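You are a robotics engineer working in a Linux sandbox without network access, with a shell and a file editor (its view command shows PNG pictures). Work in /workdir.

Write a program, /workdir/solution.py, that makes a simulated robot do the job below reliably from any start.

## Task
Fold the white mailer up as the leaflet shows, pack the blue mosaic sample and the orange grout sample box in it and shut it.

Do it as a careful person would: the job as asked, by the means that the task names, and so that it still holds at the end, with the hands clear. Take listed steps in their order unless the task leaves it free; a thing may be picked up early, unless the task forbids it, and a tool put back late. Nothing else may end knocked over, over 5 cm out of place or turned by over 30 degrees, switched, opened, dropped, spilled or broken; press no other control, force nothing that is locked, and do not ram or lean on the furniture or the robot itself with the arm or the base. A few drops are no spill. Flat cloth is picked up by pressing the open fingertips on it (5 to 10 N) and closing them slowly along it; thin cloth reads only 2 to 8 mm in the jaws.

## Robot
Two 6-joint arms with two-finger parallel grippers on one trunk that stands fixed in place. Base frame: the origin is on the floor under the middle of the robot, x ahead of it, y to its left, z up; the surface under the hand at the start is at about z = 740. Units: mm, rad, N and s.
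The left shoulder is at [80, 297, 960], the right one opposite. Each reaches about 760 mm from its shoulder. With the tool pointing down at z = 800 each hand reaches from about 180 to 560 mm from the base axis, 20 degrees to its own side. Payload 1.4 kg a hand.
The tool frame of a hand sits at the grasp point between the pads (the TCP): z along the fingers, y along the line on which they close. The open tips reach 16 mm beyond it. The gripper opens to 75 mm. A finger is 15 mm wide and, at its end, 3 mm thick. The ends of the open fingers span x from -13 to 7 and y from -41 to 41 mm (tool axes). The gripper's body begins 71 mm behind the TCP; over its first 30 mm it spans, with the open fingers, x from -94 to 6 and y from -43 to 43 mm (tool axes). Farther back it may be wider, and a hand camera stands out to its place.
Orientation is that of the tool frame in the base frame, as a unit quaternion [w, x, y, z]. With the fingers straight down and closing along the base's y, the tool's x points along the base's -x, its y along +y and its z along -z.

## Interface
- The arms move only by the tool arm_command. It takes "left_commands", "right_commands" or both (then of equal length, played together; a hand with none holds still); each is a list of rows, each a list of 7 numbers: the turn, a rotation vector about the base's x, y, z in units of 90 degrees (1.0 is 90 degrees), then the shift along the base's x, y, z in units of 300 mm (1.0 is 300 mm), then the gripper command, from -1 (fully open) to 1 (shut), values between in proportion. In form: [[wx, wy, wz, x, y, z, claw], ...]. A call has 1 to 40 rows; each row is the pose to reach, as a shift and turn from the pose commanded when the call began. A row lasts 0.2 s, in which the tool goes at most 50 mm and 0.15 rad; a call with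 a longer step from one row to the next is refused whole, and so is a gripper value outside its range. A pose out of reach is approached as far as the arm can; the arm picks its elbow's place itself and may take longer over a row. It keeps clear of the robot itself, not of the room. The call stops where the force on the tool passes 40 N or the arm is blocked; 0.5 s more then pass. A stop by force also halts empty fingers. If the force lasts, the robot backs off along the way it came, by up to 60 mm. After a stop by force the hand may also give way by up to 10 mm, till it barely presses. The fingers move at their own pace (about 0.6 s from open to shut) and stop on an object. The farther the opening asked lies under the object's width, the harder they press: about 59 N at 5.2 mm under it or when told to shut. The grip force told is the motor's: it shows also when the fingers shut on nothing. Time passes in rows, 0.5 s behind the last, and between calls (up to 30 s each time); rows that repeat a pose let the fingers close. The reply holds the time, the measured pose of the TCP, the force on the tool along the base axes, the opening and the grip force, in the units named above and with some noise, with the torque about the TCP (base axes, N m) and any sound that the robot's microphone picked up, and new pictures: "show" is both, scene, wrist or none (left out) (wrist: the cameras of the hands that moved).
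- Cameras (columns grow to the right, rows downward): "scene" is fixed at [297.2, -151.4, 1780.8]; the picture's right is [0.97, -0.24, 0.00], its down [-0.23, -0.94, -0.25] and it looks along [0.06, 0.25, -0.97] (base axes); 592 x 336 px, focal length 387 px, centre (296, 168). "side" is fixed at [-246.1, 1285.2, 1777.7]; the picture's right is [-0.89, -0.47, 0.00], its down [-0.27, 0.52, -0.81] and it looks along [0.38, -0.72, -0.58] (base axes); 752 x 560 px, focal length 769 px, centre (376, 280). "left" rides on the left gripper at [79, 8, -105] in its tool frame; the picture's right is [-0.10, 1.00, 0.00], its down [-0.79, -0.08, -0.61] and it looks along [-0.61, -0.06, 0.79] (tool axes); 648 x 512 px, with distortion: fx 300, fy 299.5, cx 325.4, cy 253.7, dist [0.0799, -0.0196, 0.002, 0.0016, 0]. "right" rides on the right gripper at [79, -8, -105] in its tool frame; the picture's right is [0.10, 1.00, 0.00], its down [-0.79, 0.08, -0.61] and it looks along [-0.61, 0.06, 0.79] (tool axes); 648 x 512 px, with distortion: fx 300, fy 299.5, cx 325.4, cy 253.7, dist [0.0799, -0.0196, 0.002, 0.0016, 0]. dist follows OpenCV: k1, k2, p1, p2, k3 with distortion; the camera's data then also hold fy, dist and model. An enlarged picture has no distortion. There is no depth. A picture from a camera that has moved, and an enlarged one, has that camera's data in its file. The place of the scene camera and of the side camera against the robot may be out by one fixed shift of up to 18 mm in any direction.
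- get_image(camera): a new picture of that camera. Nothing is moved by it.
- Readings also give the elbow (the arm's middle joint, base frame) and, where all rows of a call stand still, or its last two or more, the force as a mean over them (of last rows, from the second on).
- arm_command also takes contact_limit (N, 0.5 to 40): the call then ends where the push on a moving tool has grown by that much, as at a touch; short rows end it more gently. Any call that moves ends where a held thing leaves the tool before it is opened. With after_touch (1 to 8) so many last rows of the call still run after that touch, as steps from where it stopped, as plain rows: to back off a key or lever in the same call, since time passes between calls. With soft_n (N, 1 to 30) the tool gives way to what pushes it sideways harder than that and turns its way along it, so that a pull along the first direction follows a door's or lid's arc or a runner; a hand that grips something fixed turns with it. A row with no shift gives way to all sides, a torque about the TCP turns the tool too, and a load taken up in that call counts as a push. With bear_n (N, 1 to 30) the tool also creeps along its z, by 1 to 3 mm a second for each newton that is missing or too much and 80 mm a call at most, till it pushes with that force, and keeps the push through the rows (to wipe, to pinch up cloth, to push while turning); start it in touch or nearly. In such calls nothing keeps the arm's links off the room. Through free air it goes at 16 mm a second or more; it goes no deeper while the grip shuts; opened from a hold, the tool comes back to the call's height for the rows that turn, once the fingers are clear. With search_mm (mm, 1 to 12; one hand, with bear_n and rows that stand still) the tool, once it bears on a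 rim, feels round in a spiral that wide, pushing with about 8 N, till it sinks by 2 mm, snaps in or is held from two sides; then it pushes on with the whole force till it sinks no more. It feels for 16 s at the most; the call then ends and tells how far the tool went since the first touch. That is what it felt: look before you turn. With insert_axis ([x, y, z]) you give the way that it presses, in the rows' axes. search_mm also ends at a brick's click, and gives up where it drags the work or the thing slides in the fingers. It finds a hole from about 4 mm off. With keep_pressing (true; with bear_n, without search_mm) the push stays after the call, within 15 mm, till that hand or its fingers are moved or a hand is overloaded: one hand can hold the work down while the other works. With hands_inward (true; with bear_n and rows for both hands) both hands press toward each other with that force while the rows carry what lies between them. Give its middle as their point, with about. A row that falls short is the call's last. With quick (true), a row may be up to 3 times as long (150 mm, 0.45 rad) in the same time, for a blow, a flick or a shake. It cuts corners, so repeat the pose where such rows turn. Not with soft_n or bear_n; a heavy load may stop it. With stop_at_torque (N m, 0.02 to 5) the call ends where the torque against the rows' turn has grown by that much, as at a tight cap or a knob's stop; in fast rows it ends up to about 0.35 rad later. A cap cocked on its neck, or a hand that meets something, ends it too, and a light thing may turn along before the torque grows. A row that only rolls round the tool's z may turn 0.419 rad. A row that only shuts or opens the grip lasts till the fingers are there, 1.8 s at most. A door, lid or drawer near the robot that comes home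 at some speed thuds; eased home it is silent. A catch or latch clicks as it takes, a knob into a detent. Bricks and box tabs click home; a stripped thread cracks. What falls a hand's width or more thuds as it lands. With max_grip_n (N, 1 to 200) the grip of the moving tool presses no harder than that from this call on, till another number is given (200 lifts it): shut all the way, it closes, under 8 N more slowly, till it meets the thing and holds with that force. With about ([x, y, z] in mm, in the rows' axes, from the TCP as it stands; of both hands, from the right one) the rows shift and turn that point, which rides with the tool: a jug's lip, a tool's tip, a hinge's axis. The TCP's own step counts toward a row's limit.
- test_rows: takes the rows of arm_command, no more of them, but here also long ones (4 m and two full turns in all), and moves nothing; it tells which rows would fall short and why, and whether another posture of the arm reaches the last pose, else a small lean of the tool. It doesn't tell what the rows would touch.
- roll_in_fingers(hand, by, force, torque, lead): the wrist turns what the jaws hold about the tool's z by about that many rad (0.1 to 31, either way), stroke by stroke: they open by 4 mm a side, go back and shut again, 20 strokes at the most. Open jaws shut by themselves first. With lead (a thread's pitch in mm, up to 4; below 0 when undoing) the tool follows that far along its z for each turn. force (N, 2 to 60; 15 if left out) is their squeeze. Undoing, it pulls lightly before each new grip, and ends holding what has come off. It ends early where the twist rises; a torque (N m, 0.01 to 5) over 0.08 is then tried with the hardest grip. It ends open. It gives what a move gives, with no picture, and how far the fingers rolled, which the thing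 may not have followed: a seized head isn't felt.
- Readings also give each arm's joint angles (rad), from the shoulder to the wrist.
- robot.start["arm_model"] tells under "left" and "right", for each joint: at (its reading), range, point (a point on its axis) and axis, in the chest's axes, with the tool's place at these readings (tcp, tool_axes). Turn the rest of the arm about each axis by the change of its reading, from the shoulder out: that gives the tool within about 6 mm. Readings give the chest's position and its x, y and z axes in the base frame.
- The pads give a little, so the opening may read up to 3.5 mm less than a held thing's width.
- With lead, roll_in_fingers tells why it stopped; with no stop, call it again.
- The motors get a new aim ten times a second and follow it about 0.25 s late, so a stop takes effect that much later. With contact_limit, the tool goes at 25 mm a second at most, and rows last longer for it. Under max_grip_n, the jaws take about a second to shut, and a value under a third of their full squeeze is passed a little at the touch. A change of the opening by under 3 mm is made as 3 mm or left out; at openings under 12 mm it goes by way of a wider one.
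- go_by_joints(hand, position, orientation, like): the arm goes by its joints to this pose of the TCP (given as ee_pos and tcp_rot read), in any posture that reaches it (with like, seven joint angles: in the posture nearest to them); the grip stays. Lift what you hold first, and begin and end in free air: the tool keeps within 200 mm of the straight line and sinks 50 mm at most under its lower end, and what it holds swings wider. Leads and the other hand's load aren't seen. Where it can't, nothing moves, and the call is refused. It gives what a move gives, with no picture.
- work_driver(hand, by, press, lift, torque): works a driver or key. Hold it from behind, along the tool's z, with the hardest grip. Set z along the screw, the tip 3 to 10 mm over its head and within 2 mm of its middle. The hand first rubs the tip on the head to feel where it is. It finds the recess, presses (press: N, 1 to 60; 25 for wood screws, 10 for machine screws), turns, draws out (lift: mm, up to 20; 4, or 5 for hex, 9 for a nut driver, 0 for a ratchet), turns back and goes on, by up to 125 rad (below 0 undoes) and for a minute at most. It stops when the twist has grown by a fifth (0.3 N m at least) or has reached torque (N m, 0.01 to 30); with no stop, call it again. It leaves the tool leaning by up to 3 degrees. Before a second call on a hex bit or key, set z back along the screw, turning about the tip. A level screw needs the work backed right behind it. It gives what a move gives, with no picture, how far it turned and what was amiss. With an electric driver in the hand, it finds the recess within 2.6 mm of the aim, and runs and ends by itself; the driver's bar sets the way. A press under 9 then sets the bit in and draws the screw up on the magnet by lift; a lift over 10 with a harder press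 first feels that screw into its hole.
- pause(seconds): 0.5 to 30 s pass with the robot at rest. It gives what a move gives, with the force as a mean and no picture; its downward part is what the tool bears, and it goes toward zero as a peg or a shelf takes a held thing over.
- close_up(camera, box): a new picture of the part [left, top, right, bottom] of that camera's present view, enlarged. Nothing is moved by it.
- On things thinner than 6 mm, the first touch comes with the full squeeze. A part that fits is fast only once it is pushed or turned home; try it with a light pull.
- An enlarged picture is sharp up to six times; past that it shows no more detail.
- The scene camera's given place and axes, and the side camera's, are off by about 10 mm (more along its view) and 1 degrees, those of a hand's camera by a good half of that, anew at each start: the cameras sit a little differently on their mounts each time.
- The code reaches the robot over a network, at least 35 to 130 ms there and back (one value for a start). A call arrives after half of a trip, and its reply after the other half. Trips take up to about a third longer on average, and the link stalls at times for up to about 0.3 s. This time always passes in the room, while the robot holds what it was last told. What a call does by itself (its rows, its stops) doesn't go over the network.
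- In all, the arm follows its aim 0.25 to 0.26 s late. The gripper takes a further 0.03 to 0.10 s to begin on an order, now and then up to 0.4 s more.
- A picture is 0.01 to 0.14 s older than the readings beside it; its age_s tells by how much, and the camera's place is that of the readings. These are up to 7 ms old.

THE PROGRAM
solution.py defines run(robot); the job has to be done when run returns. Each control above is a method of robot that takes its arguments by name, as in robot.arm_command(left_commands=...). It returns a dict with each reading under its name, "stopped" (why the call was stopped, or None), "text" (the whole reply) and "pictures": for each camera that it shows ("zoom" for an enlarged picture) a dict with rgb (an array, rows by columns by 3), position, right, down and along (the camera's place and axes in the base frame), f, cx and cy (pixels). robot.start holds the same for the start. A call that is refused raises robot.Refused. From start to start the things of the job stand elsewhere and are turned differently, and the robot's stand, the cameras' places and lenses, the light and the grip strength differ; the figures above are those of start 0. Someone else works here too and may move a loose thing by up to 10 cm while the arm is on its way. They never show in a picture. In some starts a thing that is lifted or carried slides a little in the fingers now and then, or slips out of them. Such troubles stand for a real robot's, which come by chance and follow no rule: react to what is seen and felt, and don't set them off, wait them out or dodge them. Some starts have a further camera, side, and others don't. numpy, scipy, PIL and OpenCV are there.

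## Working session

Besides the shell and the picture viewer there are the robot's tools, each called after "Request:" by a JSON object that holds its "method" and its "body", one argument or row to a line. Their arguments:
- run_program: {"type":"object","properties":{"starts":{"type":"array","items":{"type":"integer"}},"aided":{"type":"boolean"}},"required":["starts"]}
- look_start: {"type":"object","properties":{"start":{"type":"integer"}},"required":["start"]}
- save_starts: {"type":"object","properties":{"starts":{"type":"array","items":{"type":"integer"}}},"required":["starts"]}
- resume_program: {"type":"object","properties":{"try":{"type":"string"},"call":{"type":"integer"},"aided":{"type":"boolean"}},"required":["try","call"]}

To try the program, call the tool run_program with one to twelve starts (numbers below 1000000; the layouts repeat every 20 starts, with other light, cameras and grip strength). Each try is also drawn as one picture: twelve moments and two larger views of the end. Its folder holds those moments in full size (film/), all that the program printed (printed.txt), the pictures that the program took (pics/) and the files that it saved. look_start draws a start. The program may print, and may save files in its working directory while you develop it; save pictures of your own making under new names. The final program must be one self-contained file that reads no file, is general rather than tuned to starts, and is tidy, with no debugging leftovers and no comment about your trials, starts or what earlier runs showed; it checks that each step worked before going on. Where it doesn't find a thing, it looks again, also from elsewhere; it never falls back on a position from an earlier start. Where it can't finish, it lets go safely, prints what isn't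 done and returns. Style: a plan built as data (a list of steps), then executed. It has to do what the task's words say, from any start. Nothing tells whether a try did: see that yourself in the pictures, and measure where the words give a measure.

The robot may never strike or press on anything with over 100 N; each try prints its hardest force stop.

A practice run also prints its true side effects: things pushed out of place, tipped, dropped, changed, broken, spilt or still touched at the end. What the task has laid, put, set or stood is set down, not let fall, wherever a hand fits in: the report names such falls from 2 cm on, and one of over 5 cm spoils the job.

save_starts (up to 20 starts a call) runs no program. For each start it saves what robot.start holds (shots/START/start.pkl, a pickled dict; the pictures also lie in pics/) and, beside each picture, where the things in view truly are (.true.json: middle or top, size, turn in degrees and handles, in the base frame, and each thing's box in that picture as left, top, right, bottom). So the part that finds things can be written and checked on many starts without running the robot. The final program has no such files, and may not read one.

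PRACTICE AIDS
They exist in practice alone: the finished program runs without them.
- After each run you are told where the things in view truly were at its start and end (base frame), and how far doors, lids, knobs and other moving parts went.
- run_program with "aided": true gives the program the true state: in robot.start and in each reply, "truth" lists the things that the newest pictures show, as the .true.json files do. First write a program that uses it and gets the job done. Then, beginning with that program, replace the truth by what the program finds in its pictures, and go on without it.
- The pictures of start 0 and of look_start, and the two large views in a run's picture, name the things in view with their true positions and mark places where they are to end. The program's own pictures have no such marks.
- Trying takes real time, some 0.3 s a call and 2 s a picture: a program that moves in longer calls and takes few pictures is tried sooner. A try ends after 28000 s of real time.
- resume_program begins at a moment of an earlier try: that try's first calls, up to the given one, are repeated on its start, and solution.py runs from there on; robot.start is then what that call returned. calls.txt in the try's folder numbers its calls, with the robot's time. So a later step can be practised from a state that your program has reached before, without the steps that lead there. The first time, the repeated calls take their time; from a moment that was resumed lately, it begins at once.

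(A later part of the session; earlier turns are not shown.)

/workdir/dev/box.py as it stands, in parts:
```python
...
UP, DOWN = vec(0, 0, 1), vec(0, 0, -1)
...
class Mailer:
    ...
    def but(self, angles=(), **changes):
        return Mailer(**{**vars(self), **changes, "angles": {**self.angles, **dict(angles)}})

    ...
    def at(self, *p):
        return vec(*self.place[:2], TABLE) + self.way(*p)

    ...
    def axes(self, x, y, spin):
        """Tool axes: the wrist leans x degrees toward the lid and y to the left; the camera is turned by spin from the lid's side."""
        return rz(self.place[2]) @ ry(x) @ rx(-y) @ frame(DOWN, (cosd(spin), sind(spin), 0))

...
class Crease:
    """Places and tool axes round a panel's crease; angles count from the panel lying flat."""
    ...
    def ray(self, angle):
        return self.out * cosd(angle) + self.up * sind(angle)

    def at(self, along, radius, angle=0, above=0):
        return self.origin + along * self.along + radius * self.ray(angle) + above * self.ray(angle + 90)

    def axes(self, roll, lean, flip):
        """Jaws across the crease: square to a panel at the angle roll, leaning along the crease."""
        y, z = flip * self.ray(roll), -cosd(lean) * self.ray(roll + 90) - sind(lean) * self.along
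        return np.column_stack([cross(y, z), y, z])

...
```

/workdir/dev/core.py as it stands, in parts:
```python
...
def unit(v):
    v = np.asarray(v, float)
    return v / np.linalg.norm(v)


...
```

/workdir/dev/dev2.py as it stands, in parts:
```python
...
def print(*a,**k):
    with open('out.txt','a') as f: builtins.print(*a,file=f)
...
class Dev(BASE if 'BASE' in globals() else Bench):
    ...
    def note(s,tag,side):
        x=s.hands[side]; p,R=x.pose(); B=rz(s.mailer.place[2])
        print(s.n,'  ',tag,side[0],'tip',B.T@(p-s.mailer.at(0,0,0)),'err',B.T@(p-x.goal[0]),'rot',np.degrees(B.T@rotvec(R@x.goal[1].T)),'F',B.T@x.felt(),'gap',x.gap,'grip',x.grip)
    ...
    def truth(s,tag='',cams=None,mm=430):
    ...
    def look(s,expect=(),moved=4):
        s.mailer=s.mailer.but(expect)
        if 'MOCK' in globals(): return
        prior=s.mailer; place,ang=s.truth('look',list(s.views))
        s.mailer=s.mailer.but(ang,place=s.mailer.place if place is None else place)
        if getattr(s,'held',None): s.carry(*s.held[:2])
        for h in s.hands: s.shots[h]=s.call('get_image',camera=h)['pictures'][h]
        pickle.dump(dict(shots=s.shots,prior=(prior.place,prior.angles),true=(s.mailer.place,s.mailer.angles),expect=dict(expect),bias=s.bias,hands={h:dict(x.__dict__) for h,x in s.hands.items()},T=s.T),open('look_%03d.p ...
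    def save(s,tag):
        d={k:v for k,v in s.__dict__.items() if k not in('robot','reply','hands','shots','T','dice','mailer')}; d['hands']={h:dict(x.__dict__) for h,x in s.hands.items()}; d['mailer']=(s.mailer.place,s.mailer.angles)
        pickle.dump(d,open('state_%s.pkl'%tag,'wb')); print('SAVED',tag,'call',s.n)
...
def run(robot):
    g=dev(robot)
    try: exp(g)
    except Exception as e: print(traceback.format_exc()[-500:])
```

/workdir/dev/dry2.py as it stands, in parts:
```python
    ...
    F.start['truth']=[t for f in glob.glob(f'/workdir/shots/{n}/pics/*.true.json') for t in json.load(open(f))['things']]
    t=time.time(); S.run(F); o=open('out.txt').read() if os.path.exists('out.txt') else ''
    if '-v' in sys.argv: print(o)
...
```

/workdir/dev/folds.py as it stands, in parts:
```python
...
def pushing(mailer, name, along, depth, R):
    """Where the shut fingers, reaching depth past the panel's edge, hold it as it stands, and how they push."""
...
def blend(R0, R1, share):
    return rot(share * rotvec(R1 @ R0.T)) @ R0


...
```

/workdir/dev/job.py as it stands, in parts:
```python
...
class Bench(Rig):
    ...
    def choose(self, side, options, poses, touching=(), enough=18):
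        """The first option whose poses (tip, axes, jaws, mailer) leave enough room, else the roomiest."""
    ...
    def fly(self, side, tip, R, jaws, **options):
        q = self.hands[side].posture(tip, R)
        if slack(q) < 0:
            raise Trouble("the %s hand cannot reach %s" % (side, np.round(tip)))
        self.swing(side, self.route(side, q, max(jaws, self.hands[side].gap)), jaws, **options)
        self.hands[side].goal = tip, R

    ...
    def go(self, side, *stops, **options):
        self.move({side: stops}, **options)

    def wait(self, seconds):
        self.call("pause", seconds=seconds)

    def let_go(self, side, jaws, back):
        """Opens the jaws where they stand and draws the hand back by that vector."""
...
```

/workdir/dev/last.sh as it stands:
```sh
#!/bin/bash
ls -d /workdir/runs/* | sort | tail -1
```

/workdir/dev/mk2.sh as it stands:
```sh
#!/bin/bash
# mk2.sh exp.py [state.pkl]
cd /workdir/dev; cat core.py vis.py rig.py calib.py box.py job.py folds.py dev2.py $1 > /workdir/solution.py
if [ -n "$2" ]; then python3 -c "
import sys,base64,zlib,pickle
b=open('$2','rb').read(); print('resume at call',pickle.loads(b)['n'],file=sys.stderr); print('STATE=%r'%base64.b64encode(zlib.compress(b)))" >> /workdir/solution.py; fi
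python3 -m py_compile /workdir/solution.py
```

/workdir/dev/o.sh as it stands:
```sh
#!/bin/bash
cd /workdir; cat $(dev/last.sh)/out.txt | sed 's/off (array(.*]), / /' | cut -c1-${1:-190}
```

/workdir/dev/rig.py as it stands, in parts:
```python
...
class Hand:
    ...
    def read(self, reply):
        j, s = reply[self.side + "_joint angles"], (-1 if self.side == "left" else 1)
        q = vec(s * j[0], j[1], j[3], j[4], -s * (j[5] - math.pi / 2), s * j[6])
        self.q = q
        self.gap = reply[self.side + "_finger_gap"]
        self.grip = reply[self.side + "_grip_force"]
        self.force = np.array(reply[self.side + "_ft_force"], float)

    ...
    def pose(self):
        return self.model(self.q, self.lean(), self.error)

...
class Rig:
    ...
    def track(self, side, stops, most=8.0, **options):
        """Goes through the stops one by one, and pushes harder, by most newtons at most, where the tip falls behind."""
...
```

```bash
cd /workdir/dev; ./o.sh 175 | grep -v "choose\|track"
```

```text
38    squeeze l tip [ 90.2 129.2   3.1] err [-0.5 -1.7  0.3] rot [-0.  -0.2  0. ] F [  0.1  -2.3 -22.1] gap 62.2 grip 15.9
39    rolled l tip [ 90.1 122.6  22.8] err [-0.1 -1.3  1. ] rot [-0.3  0.1 -0. ] F [  0.9  -5.2 -17. ] gap 60.3 grip 4.3
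44 t=0 look box [397.5 150.4   0.2]  742.0, 0) LBE=17.2
58    edge grip l tip [ 96.9 127.2   4.9] err [ 0.4  0.2 -1.3] rot [ 0.   0.  -0.1] F [-0.3  0.1 -3.3] gap 54.7 grip 47.3
63    raised l tip [ 47.7 201.6  32.2] err [-0.8 -1.   0.1] rot [-0.5  0.2  0. ] F [-1.7  0.1  1.7] gap 54.6 grip 46.1
65 t=0 look box [381.5 219.4   4.5]  742.0, 1) B=61.1 LBE=16.8
71 t=0 look box [379.5 219.4   4. ]  742.0, 0) B=22.3 LBE=16.8
SAVED a call 73
88    squeeze l tip [-89.4 131.3   4.1] err [-0.5  0.2 -0.1] rot [ 0.2 -0.1  0.4] F [  1.9  -2.8 -20.1] gap 60.8 grip 5.5
89    rolled l tip [-88.3 124.8  23.2] err [ 0.8 -1.3  0.8] rot [-0.3 -0.2  0.6] F [  2.1  -5.  -17.4] gap 59.4 grip 0.0
94 t=0 look box [379.5 220.4   3.8]  742.0, 0) B=22.4 LBE=16.8 LFE=16.5
104    edge grip l tip [-99.7 127.5   2.9] err [-3.2  0.5 -1.1] rot [-0.1  0.6  0.2] F [-0.  -0.7 -2.9] gap 55.0 grip 46.4
107    raised l tip [-79.  129.3  26.9] err [ 1.  -0.5 -0.9] rot [ 0.1 -0.1  0.2] F [-0.7  1.2 -1.1] gap 54.9 grip 46.8
109 t=0 look box [402.5 233.4  10.6]  743.0, 1) B=23.3 F=43.3 LBE=16.8 LFE=16.4
SAVED b call 111
116    face grip r tip [-88.3 -68.3  27.4] err [ 1.9 -0.3  1.2] rot [ 0.4  0.3 -0.7] F [ 1.2  1.2 -1.1] gap 2.2 grip 55.4
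119    taken 44 shift -2.8 r tip [-92.6 -68.5  24.5] err [-1.5 -0.2 -2.8] rot [-0.5  0.6 -0. ] F [ 0.1  0.  -3.8] gap 2.1 grip 55.3
125    pinned r tip [-64.5 -68.   34. ] err [0. 0. 0.] rot [-0.5 -0.8 -0.1] F [-1.5 -4.4 -7. ] gap 2.1 grip 54.7
127 t=0 look box [398.5 205.4  -1. ]  742.0, 0) B=25.3 F=89.4 LBE=16.8 LFE=13.6
SAVED c call 129
132    ear l tip [-22.2  90.7  33.3] err [-0.7  0.1 -0.7] rot [0.  0.1 0. ] F [ 0.3 -2.3 -0.4] gap 0.0 grip 45.6
134 t=0 ear box [399.5 204.4  -1.4]  742.0, 0) B=25.3 F=89.5 LBE=16.8 LFE=110.7
139 t=0 look box [399.5 204.4  -1.3]  742.0, 0) B=25.3 F=89.6 LBE=16.8 LFE=61.4
144    ear l tip [82.2 87.6 54.8] err [-0.1 -0.3 -1.7] rot [-0.1  0.2  0.1] F [ 0.4 -1.6 -1.2] gap 0.0 grip 45.7
146 t=0 ear box [400.5 203.4  -1.6]  742.0, 0) B=25.3 F=89.6 LBE=110.1 LFE=61.4
151 t=0 look box [400.5 203.4  -1.6]  742.0, 0) F=89.6 LBE=61.2 LFE=61.4
SAVED d call 153
169 t=0 outer box [401.5 203.4  -2.4]  742.0, 0) B=25.3 F=69.7 LBE=87.6 LFE=88.7 LI=2.8 LO=87.9 LT=4.2
174 t=0 look box [401.5 203.4  -2.4]  741.0, 0) B=25.3 F=69.6 LBE=61.2 LFE=67.6 LO=44.6
SAVED e call 176
182    face grip l tip [-77.9  65.2  34.3] err [-1.3 -0.8 -0.9] rot [-0.3  0.4 -0.3] F [-2.3  0.2  6. ] gap 2.4 grip 52.7
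185    taken 70 shift 1.9 l tip [-75.6  65.9  34.6] err [0.4 0.7 0.3] rot [-0.   0.1 -0.1] F [-2.3  0.2  0.7] gap 2.2 grip 52.1
190    pinned l tip [-64.   65.1  36.4] err [0. 0. 0.] rot [0.2 0.1 0.5] F [ -0.9   1.1 -10.3] gap 2.2 grip 52.3
192 t=0 look box [375.5 271.4   0.4]  741.0, 0) B=25.2 F=89.6 LBE=60.9 LFE=63.2 LO=6.0
SAVED f call 194
198    ear r tip [-21.2 -90.1  33.5] err [ 0.2  0.4 -0.3] rot [-0.   0.3 -0.1] F [ 0.2  0.2 -0.6] gap 0.0 grip 8.0
200 t=0 ear box [375.5 271.4   0.6]  741.0, 0) B=25.2 F=89.6 LBE=60.9 LFE=63.2 LO=5.9 RFE=109.5
205 t=0 look box [375.5 271.4   0.5]  741.0, 0) B=25.2 F=89.6 LBE=60.9 LFE=63.2 LO=5.8 RFE=61.9
211    ear r tip [ 82.4 -86.   56.9] err [0.1 2.2 0.3] rot [-0.1  0.1 -0. ] F [-0.1 -0.5  0.5] gap 0.0 grip 7.9
213 t=0 ear box [376.5 272.4   0.8]  741.0, 0) B=25.2 F=89.6 LFE=63.2 LO=5.9 RBE=111.4 RFE=61.9
218 t=0 look box [376.5 272.4   0.8]  741.0, 0) F=89.6 LBE=60.9 LFE=63.2 LO=5.9 RBE=63.4 RFE=61.9
SAVED g call 220
236 t=0 outer box [379.5 274.4   0.4]  742.0, 0) B=25.3 F=68.0 LBE=60.9 LFE=61.2 LO=16.4 RBE=88.5 RFE=89.1 RI=2.6 RO=88.8 RT=4.0
241 t=0 look box [380.5 274.4   0.4]  742.0, 0) B=25.3 F=68.0 LBE=60.9 LFE=61.2 LO=16.4 RBE=63.4 RFE=67.0 RO=45.5
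SAVED h call 243
249    pinned l tip [-67.9  65.7  36.4] err [0. 0. 0.] rot [ 0.3 -0.  -0. ] F [-0.6  0.5 -7. ] gap 2.2 grip 51.4
251 t=0 look box [354.5 171.4  -0.1]  741.0, 0) B=25.3 F=91.1 LBE=60.9 LFE=59.2 LO=2.5 RBE=63.1 RFE=62.8 RO=2.7
SAVED i call 253
260 t=0 behind box [354.5 171.4  -0.1]  741.0, 0) B=25.3 F=91.2 LBE=60.9 LFE=59.2 LO=2.3 RBE=63.1 RO=2.6
262 t=0  box [353.5 171.4  -0.5]  741.0, 0) B=33.2 F=91.4 LFE=59.1 RBE=58.4 RFE=62.8 RO=2.2
264 t=0  box [353.5 171.4  -0.5]  741.0, 0) B=37.8 F=91.4 LFE=59.1 RBE=61.6 RFE=62.8 RO=2.2
266 t=0  box [353.5 171.4  -0.5]  741.0, 0) B=43.8 F=91.4 LBE=60.9 LFE=59.1 RBE=64.9 RFE=62.8 RO=2.1
268 t=0  box [353.5 171.4  -0.5]  741.0, 0) B=49.3 F=91.4 LBE=60.9 LFE=59.1 RBE=66.9 RFE=62.8 RO=2.1
270 t=0  box [352.5 171.4  -0.6]  741.0, 0) B=54.6 F=91.4 LBE=60.9 LFE=59.1 RBE=68.4 RFE=62.8
272 t=0  box [352.5 171.4  -0.6]  741.0, 0) B=59.8 F=91.4 LBE=60.9 LFE=59.1 RBE=74.4 RFE=62.8
274 t=0  box [352.5 171.4  -0.6]  741.0, 0) B=64.3 F=91.4 LBE=60.9 LFE=59.1 RBE=78.7 RFE=62.8
276 t=0  box [352.5 171.4  -0.6]  741.0, 0) B=72.8 F=91.4 LBE=60.9 LFE=59.1 RBE=82.2 RFE=62.8
278 t=0  box [352.5 171.4  -0.6]  741.0, 0) B=80.4 F=91.4 LBE=60.9 LFE=59.1 RBE=86.7 RFE=62.8
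280 t=0 up box [352.5 171.4  -0.6]  741.0, 0) B=80.5 F=91.4 LBE=60.9 LFE=59.1 RBE=86.7 RFE=62.8
281    spread r tip [  18.9 -108.4   61.1] err [18.9 -6.  -1.9] rot [-1.2 -4.  -1.3] F [-3.6  0.4 -1.5] gap 56.2 grip 1.2
283 t=0 spread box [352.5 171.4  -0.6]  741.0, 0) B=79.8 F=91.5 LBE=60.9 LFE=59.1 RBE=84.1 RFE=62.8
286    holds r tip [  15.2 -109.2   60.8] err [15.2 -6.9 -2.2] rot [-1.7 -3.5 -1. ] F [-3.1  0.2 -3.7] gap 56.0 grip 0.9
288 t=0 look box [365.5 177.4  -7.7]  741.0, 0) B=82.4 F=53.1 LBE=60.8 LFE=59.1 LO=13.4 RBE=79.2 RFE=61.6 RO=13.0
SAVED j call 290
```

```bash
cd /workdir/dev
cat > x2.py <<'E'
def sweep(g,side,name,along,depth,angles,opts,extra=(3,6,10)):
    m=g.mailer
    def course(first,last):
        R0,R1=[m.axes(*o) for o in(first,last)]
        for k,a in enumerate(angles):
            st,R=m.but({name:a}),blend(R0,R1,k/(len(angles)-1)); yield *pushing(st,name,along,depth,R),R,st
    o=g.choose(side,opts,lambda *o:[(t,R,0,st) for t,_,R,st in course(*o)],(name,),12)
    stops=[(t,R,0,f) for t,f,R,_ in course(*o)]; c=Crease(m,name); t,R=stops[0][:2]; b=t-10*c.ray(angles[0]+90)
    g.fly(side,b-45*R[:,2],R,0); g.go(side,(b,),step=20,rest=0)
    for s in stops:
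        g.track(side,[s],3,step=12); g.truth('',['scene'])
    for f in extra:
        g.go(side,(None,None,None,f*unit(stops[-1][3])),rest=2); g.note('push %d'%f,side); g.truth('',['scene'])
    g.wait(5)
    g.let_go(side,0,-60*stops[-1][1][:,2]-20*c.ray(angles[-1]+90)); g.look()
def exp(g):
    R=g.mailer.axes(0,20,180); p=g.mailer.at(35,60,3)
    g.fly('left',p+50*UP,R,0); g.go('left',(p+4*UP,R)); g.go('left',(p,R,0,14*DOWN),rest=2); g.note('pin','left')
    g.let_go('right',28,-60*g.hands['right'].pose()[1][:,2]); g.held=None; g.look()
    a=g.mailer.angles['front']
    sweep(g,'right','front',-60,14,np.r_[a,70,90,110,125,135,145,155,165],product([(-35,-45,180),(-45,-30,180),(-30,-45,135),(-30,-45,225)],[(0,-45,180),(0,-45,225),(-15,-45,200),(15,-45,200)]))
    for k in (10,30,30): g.wait(k); g.truth('free',['scene'])
    g.save('w')
E
python3 - <<'E'
import pickle
print(pickle.load(open('/workdir/runs/050_start3/state_c.pkl','rb'))['mailer'])
E
cat >> dry2.py <<'E'
E
python3 - <<'E'
s=open('/workdir/dev/dry2.py').read()
if 'STATE' not in s:
    s=s.replace("    t=time.time(); S.run(F)","    if hasattr(S,'STATE'): sys.modules['solution']=S\n    t=time.time(); S.run(F)")
    open('/workdir/dev/dry2.py','w').write(s)
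E
./mk2.sh x2.py ../runs/050_start3/state_c.pkl;  python3 dry2.py -v 3 | grep "choose\|!!\|Tr\|Err"
```

```text
(array([398.45978346, 205.41680562,  -0.95516882]), {'floor': 0.0, 'front': 89.4, 'back': 25.3, 'lid': -1.0, 'flap': -0.0, 'left front ear': 13.6, 'left back ear': 16.8, 'left wing': 0.1, 'left outer': 0.5, 'left top': 0.4, 'left inner': 0.2, 'right front ear': 0.0, 'right back ear': -0.0, 'right wing': 0.0, 'right outer': 0.3, 'right top': -0.0, 'right inner': -0.0})
   choose right 17 ('right front ear', ((-30, -45, 225), (0, -45, 180)))resume at call 129
```

```bash
cd /workdir; ls; ls dev
```

```text
__pycache__
dev
pics
runs
shots
solution.py
start0
summ.py
box.py
calib.py
core.py
dev2.py
draw.py
dry2.py
folds.py
job.py
last.sh
mk2.sh
mont.py
o.sh
old
ortho.py
pl.py
plan0.py
rig.py
vis.py
wr.py
x1.py
x2.py
x3.py
```

```bash
cd /workdir/dev; cat x2.py; cat box.py; cat job.py
```

```text
def sweep(g,side,name,along,depth,angles,opts,extra=(3,6,10)):
    m=g.mailer
    def course(first,last):
        R0,R1=[m.axes(*o) for o in(first,last)]
        for k,a in enumerate(angles):
            st,R=m.but({name:a}),blend(R0,R1,k/(len(angles)-1)); yield *pushing(st,name,along,depth,R),R,st
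    o=g.choose(side,opts,lambda *o:[(t,R,0,st) for t,_,R,st in course(*o)],(name,),12)
    stops=[(t,R,0,f) for t,f,R,_ in course(*o)]; c=Crease(m,name); t,R=stops[0][:2]; b=t-10*c.ray(angles[0]+90)
    g.fly(side,b-45*R[:,2],R,0); g.go(side,(b,),step=20,rest=0)
    for s in stops:
        g.track(side,[s],3,step=12); g.truth('',['scene'])
    for f in extra:
        g.go(side,(None,None,None,f*unit(stops[-1][3])),rest=2); g.note('push %d'%f,side); g.truth('',['scene'])
    g.wait(5)
    g.let_go(side,0,-60*stops[-1][1][:,2]-20*c.ray(angles[-1]+90)); g.look()
def exp(g):
    R=g.mailer.axes(0,20,180); p=g.mailer.at(35,60,3)
    g.fly('left',p+50*UP,R,0); g.go('left',(p+4*UP,R)); g.go('left',(p,R,0,14*DOWN),rest=2); g.note('pin','left')
    g.let_go('right',28,-60*g.hands['right'].pose()[1][:,2]); g.held=None; g.look()
    a=g.mailer.angles['front']
    sweep(g,'right','front',-60,14,np.r_[a,70,90,110,125,135,145,155,165],product([(-35,-45,180),(-45,-30,180),(-30,-45,135),(-30,-45,225)],[(0,-45,180),(0,-45,225),(-15,-45,200),(15,-45,200)]))
    for k in (10,30,30): g.wait(k); g.truth('free',['scene'])
    g.save('w')


# ---------------------------------------------------------------- the mailer as hinged panels

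def mailer_panels():
    """name: (parent, a point of its crease, the way from the crease to its far edge, outline on the flat blank)."""
    def band(a, b, half):
        return [(a, -half), (b, -half), (b, half), (a, half)]

    panels = {"floor": (None, (0, 0), (1, 0), band(-64, 64, 103)),
              "front": ("floor", (-64, 0), (-1, 0), band(-126.7, -64, 100)),
              "back": ("floor", (64, 0), (1, 0), band(64, 127, 100)),
              "lid": ("back", (127, 0), (1, 0), band(127, 251, 92)),
              "flap": ("lid", (251, 0), (1, 0), [(251, -87.5), (296, -87.5), (309.5, -73), (309.5, 73), (296, 87.5), (251, 87.5)])}
    ear = [(70, 100), (125, 100), (122.5, 135), (110.2, 159.5), (70, 159.5)]
    wing = [(129.5, 92), (245, 92), (227.5, 146), (183, 146), (165.8, 136.3), (147.5, 122.6), (135.2, 109.5)]
    for side, s in (("left", 1), ("right", -1)):
        for name, parent, crease, outline in (
                ("front ear", "front", 100, [(-x, y) for x, y in ear]), ("back ear", "back", 100, ear), ("wing", "lid", 92, wing),
                ("outer", "floor", 103, [(-65.5, 103), (65.5, 103), (65.5, 166), (-65.5, 166)]),
                ("top", side + " outer", 166, [(-62, 166), (62, 166), (62, 173), (-62, 173)]),
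                ("inner", side + " top", 173, [(-61.5, 173), (61.5, 173), (58.2, 233.6), (-58.2, 233.6)])):
            panels[side + " " + name] = (parent, (0, s * crease), (0, s), [(x, s * y) for x, y in outline])
    return panels


PANELS = mailer_panels()
UP, DOWN = vec(0, 0, 1), vec(0, 0, -1)


def folded(angles):
    """Each panel's turn and shift from the flat blank, in the mailer's frame."""
    frames = {"floor": (np.eye(3), np.zeros(3))}
    for name, (parent, point, way, _) in PANELS.items():
        if parent:
            R0, t0 = frames[parent]
            R, p = rot(cross(vec(*way, 0), UP) * math.radians(angles.get(name, 0))), vec(*point, 1.5)
            frames[name] = R0 @ R, t0 + R0 @ (p - R @ p)
    return frames


def half_planes(outline):
    P = np.array(outline, float)
    N = (np.roll(P, -1, 0) - P)[:, ::-1] * [1, -1]
    N *= np.sign(((P - P.mean(0)) * N).sum(1))[:, None] / np.linalg.norm(N, axis=1)[:, None]
    return N, (N * P).sum(1)


BORDERS = {name: half_planes(panel[3]) for name, panel in PANELS.items()}


def panel_distance(name, frame_, points):
    Q = (points - frame_[1]) @ frame_[0]
    N, d = BORDERS[name]
    beside, above = (Q[:, :2] @ N.T - d).max(1), np.abs(Q[:, 2] - 1.5) - 1.5
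    return np.hypot(np.maximum(beside, 0), np.maximum(above, 0)) + np.minimum(np.maximum(beside, above), 0)


# ---------------------------------------------------------------- the robot as balls

def beads(a, b, radius, count):
    return np.column_stack([np.linspace(a, b, count), np.full(count, radius)])


def finger_balls():
    balls = []
    for depth in (1.5, 4, 7, 10, 14, 18, 23, 28, 34, 41, 49, 58, 68):
        r = np.interp(depth, (0, 16, 36, 56, 66), (3, 6, 12, 22, 27)) / 2
        back = np.interp(depth, (0, 16, 36, 51, 66), (-6, -20, -41, -58, -96))
        balls.append(beads((back + r, r, -depth), (6 - r, r, -depth), r, math.ceil((6 - back) / r / 1.7)))
    return np.vstack(balls)


FINGER = finger_balls()
PALM = np.vstack([beads((-82, y, -96), (-6, y, -96), 14, 5) for y in (-30, -10, 10, 30)]
                 + [beads((-44, 0, -125), (-44, 0, -200), 29, 5), beads((0, 0, -134), (65, 0, -134), 7, 6)])


def fingers(gap):
    finger = FINGER + [0, gap / 2, 0, 0]
    return np.vstack([finger, finger * [1, -1, 1, 1]])


def arm_balls(side, q, gap):
    """Balls (x, y, z, radius) that fill the hand and the arm; the two fingers come first."""
    tip, R, P, A = chain(side, q)
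    tool = np.vstack([fingers(gap), PALM, [85, 8 if side == "left" else -8, -134, 22]])
    tool[:, :3] = tip + tool[:, :3] @ R.T
    return np.vstack([tool, beads(P[4] - 20 * A[4], P[4] + 65 * A[4], 30, 5),
                      beads(P[3], 0.6 * P[3] + 0.4 * P[4] + 40 * A[4], 32, 3), beads(P[3], P[2], 32, 9)])


def block_distance(points, low, high):
    d = np.maximum(vec(*low) - points, points - vec(*high))
    return np.linalg.norm(np.maximum(d, 0), axis=1) + np.minimum(d.max(1), 0)


class Mailer:
    """Where the mailer lies (x, y, heading), how far each crease is folded, and how far its left side is tilted up."""

    def __init__(self, place, angles=(), tilt=0.0):
        self.place, self.angles, self.tilt = np.array(place, float), {**dict.fromkeys(PANELS, 0.0), **dict(angles)}, tilt

    def but(self, angles=(), **changes):
        return Mailer(**{**vars(self), **changes, "angles": {**self.angles, **dict(angles)}})

    def way(self, *v):
        return rz(self.place[2]) @ vec(*v)

    def at(self, *p):
        return vec(*self.place[:2], TABLE) + self.way(*p)

    def locate(self, point):
        return (point - self.at(0, 0, 0)) @ rz(self.place[2])

    def axes(self, x, y, spin):
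        """Tool axes: the wrist leans x degrees toward the lid and y to the left; the camera is turned by spin from the lid's side."""
        return rz(self.place[2]) @ ry(x) @ rx(-y) @ frame(DOWN, (cosd(spin), sind(spin), 0))

    def frames(self):
        B, T, edge = rz(self.place[2]), rx(self.tilt), vec(0, -103 * np.sign(self.tilt), 1.5)
        return {name: (B @ T @ R, self.at(*(edge + T @ (t - edge)))) for name, (R, t) in folded(self.angles).items()}


class Crease:
    """Places and tool axes round a panel's crease; angles count from the panel lying flat."""

    def __init__(self, mailer, name):
        parent, point, way, outline = PANELS[name]
        R, t = mailer.frames()[parent]
        self.width = ((np.array(outline) - point) @ way).max()
        self.torque = np.ptp(np.array(outline) @ np.abs(way[::-1])) * (0.3 if name.endswith(("top", "inner")) else 0.9)
        self.origin, self.out, self.up = R @ vec(*point, 1.5) + t, R @ vec(*way, 0), R[:, 2]
        self.along = R @ vec(abs(way[1]), abs(way[0]), 0)

    def ray(self, angle):
        return self.out * cosd(angle) + self.up * sind(angle)

    def at(self, along, radius, angle=0, above=0):
        return self.origin + along * self.along + radius * self.ray(angle) + above * self.ray(angle + 90)

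    def axes(self, roll, lean, flip):
        """Jaws across the crease: square to a panel at the angle roll, leaning along the crease."""
        y, z = flip * self.ray(roll), -cosd(lean) * self.ray(roll + 90) - sind(lean) * self.along
        return np.column_stack([cross(y, z), y, z])

    def locate(self, point):
        d = point - self.origin
        return d @ self.along, d @ self.out, d @ self.up

    def angle_of(self, way):
        return (math.degrees(math.atan2(way @ self.up, way @ self.out)) + 90) % 360 - 90


# ---------------------------------------------------------------- moving among the things

OTHER = {"left": "right", "right": "left"}
SIGN = {"left": 1, "right": -1, "back": 1, "front": -1}
PARK = {"left": vec(0.9, -0.1, 1.5, 1.3, 0, 0), "right": vec(-0.9, -0.1, 1.5, 1.3, 0, 0)}
DEPTH = np.r_[-FINGER[:, 2], -FINGER[:, 2], np.full(len(PALM) + 18, 200.0)]
NO_PUSH = np.zeros(6)


def wrench(*loads):
    """The push of forces that act at offsets from the middle of the fingertips."""
    return np.r_[sum(f for _, f in loads), sum(cross(r, f) for r, f in loads)]


class Bench(Rig):
    """The robot with what it knows of the things on the table."""

    def __init__(self, robot):
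        super().__init__(robot)
        self.mailer, self.held, self.leaflet, self.board = None, None, 2000.0, None
        self.dice = np.random.default_rng(0)

    def balls(self, side, q=None, jaws=None):
        hand = self.hands[side]
        q = hand.q if q is None else q
        return arm_balls(side, q + hand.drift(q, hand.error), hand.gap if jaws is None else jaws)

    def rooms(self, side, q, jaws, frames, other, touching=()):
        """The room that each ball of an arm has to each thing."""
        balls = self.balls(side, q, jaws)
        P, r = balls[:, :3], balls[:, 3]
        rooms = {"table": P[:, 2] - TABLE - r,
                 "trunk": block_distance(P, (-100, -450, 795), (160, 450, 860)) - r - 15,
                 "leaflet": (self.leaflet - P[:, 0]) * 0.8 + (P[:, 2] - TABLE) * 0.6 - r}
        if self.board is not None:
            rooms["samples"] = block_distance(P, self.board - (90, 70, 50), self.board + (90, 70, 0)) - r
        if other is not None:
            rooms["other arm"] = (cdist(P, other[:, :3]) - other[:, 3]).min(1) - r - 15
        for name, frame_ in frames.items():
            rooms[name] = panel_distance(name, frame_, P) - r + 1000 * (DEPTH < 200) * (name in touching)
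        return rooms

    def margin(self, side, tip, R, jaws, mailer, touching=(), other=None):
        """How safely a hand can work in this pose, in mm; parts near the fingertips need less room."""
        q = self.hands[side].posture(tip, R)
        if slack(q) < 0:
            return -100 + 100 * max(slack(q), -1), "reach"
        scale, deep = np.clip(80 / DEPTH, 1, 4), DEPTH > 12
        rooms = self.rooms(side, q, jaws, mailer.frames(), other, touching)
        bend = math.pi + math.atan2(60, 245) - q[2], q[2] - 0.6
        return min((100 * min(slack(q), *bend), "reach"), *(((room * scale)[deep].min(), name) for name, room in rooms.items()))

    def choose(self, side, options, poses, touching=(), enough=18):
        """The first option whose poses (tip, axes, jaws, mailer) leave enough room, else the roomiest."""
        best, other = (-1e9, None, None), self.balls(OTHER[side])
        for option in options:
            worst = (1e9, None)
            for pose in poses(*option):
                worst = min(worst, self.margin(side, *pose, touching, other))
                if worst[0] <= best[0]:
                    break
            if worst[0] > best[0]:
                best = (*worst, option)
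            if best[0] >= enough:
                break
        if best[0] < -6:
            raise Trouble("the %s hand has no room to work (%s)" % (side, best[1]))
        self.chosen = best
        return best[2]

    def route(self, side, goal, jaws):
        """Postures that lead to the goal through free air."""
        hand, frames, other = self.hands[side], self.mailer.frames(), self.balls(OTHER[side])
        reach = vec(450, 450, 400, 260, 190, 110)

        def room(q):
            return min(r.min() for r in self.rooms(side, q, jaws, frames, other).values())

        def length(a, b):
            return np.linalg.norm((b - a) * reach)

        ends = [(q, room(q) - 2) for q in (hand.q, goal)]

        def free(a, b, wanted):
            t, total = 0.0, length(a, b) + 1e-6
            while t < 1:
                q = a + t * (b - a)
                spare = room(q) - min(wanted, *(r + 0.03 * length(q, end) for end, r in ends))
                if spare < 0:
                    return False
                t += max(8, 0.8 * spare) / total
            return True

        for wanted in (28, 18, 10):
            if free(hand.q, goal, wanted):
                return [goal]
            shares, spreads = self.dice.uniform(-0.1, 1.1, (260, 1)), self.dice.uniform(0.1, 0.7, (260, 1))
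            vias = hand.q + shares * (goal - hand.q) + spreads * (self.dice.normal(size=(260, 6)) * 0.6 + (0, -0.4, -0.5, 0, 0, 0))
            vias = sorted(np.clip(vias, Q_MIN + 0.15, Q_MAX - 0.15), key=lambda q: length(hand.q, q) + length(q, goal))
            firsts, lasts = [], []
            for q in (q for q in vias if q[2] > 0.7 and room(q) > wanted):
                first, last = free(hand.q, q, wanted), free(q, goal, wanted)
                if first and last:
                    return [q, goal]
                for way in [[q, b] for b in lasts[:6] if first] + [[a, q] for a in firsts[:6] if last]:
                    if free(*way, wanted):
                        return way + [goal]
                firsts, lasts = firsts + [q] * first, lasts + [q] * last
        raise Trouble("the %s hand finds no free way" % side)

    def fly(self, side, tip, R, jaws, **options):
        q = self.hands[side].posture(tip, R)
        if slack(q) < 0:
            raise Trouble("the %s hand cannot reach %s" % (side, np.round(tip)))
        self.swing(side, self.route(side, q, max(jaws, self.hands[side].gap)), jaws, **options)
        self.hands[side].goal = tip, R

    def park(self, side):
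        if np.abs(self.hands[side].q - PARK[side]).max() > 0.1:
            self.swing(side, self.route(side, PARK[side], self.hands[side].gap))

    def go(self, side, *stops, **options):
        self.move({side: stops}, **options)

    def wait(self, seconds):
        self.call("pause", seconds=seconds)

    def let_go(self, side, jaws, back):
        """Opens the jaws where they stand and draws the hand back by that vector."""
        self.anchor(side)
        self.go(side, (None, None, jaws, NO_PUSH), rest=2)
        hand = self.hands[side]
        tip, R = hand.goal
        ends = [(tip + back, rot(share * cross(R[:, 2], DOWN)) @ R) for share in (0, 0.15, 0.3, 0.5)]
        self.go(side, next((end for end in ends if slack(hand.posture(*end)) > 0.03), (tip + back / 3, R)), step=20, rest=0)

    def carry(self, side, name):
        """Notes how the hand holds a wall, so that its readings tell where the mailer is."""
        (tip, R), (F, t) = self.hands[side].pose(), self.mailer.frames()[name]
        self.held = side, name, R.T @ F, R.T @ (t - tip)

    def feel(self):
        """Updates the mailer's place from the hand that holds it."""
        side, name, F, t = self.held
        tip, R = self.hands[side].pose()
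        F, t, hinge = R @ F, tip + R @ t, vec(*PANELS[name][1], 1.5)
        heading = math.degrees(math.atan2(-F[0, 1], F[1, 1]))
        place = vec(*(F @ hinge + t - rz(heading) @ hinge)[:2], heading)
        self.mailer = self.mailer.but({name: Crease(Mailer(place), name).angle_of(F @ vec(*PANELS[name][2], 0))}, place=place)
        return self.mailer

    def holding(self, mailer, press=0.0):
        """The holding hand's stop for that state of the mailer, bearing on the wall's foot with press."""
        _, name, F0, t0 = self.held
        (F, t), crease = mailer.frames()[name], Crease(mailer, name)
        R = F @ F0.T
        tip = t - R @ t0
        spring = cross(crease.out, UP) * crease.torque * 0.8 * (name == "front")
        return tip, R, None, wrench((crease.at(0.7 * crease.locate(tip)[0], 0) - tip, press * DOWN)) + np.r_[0, 0, 0, spring]
```

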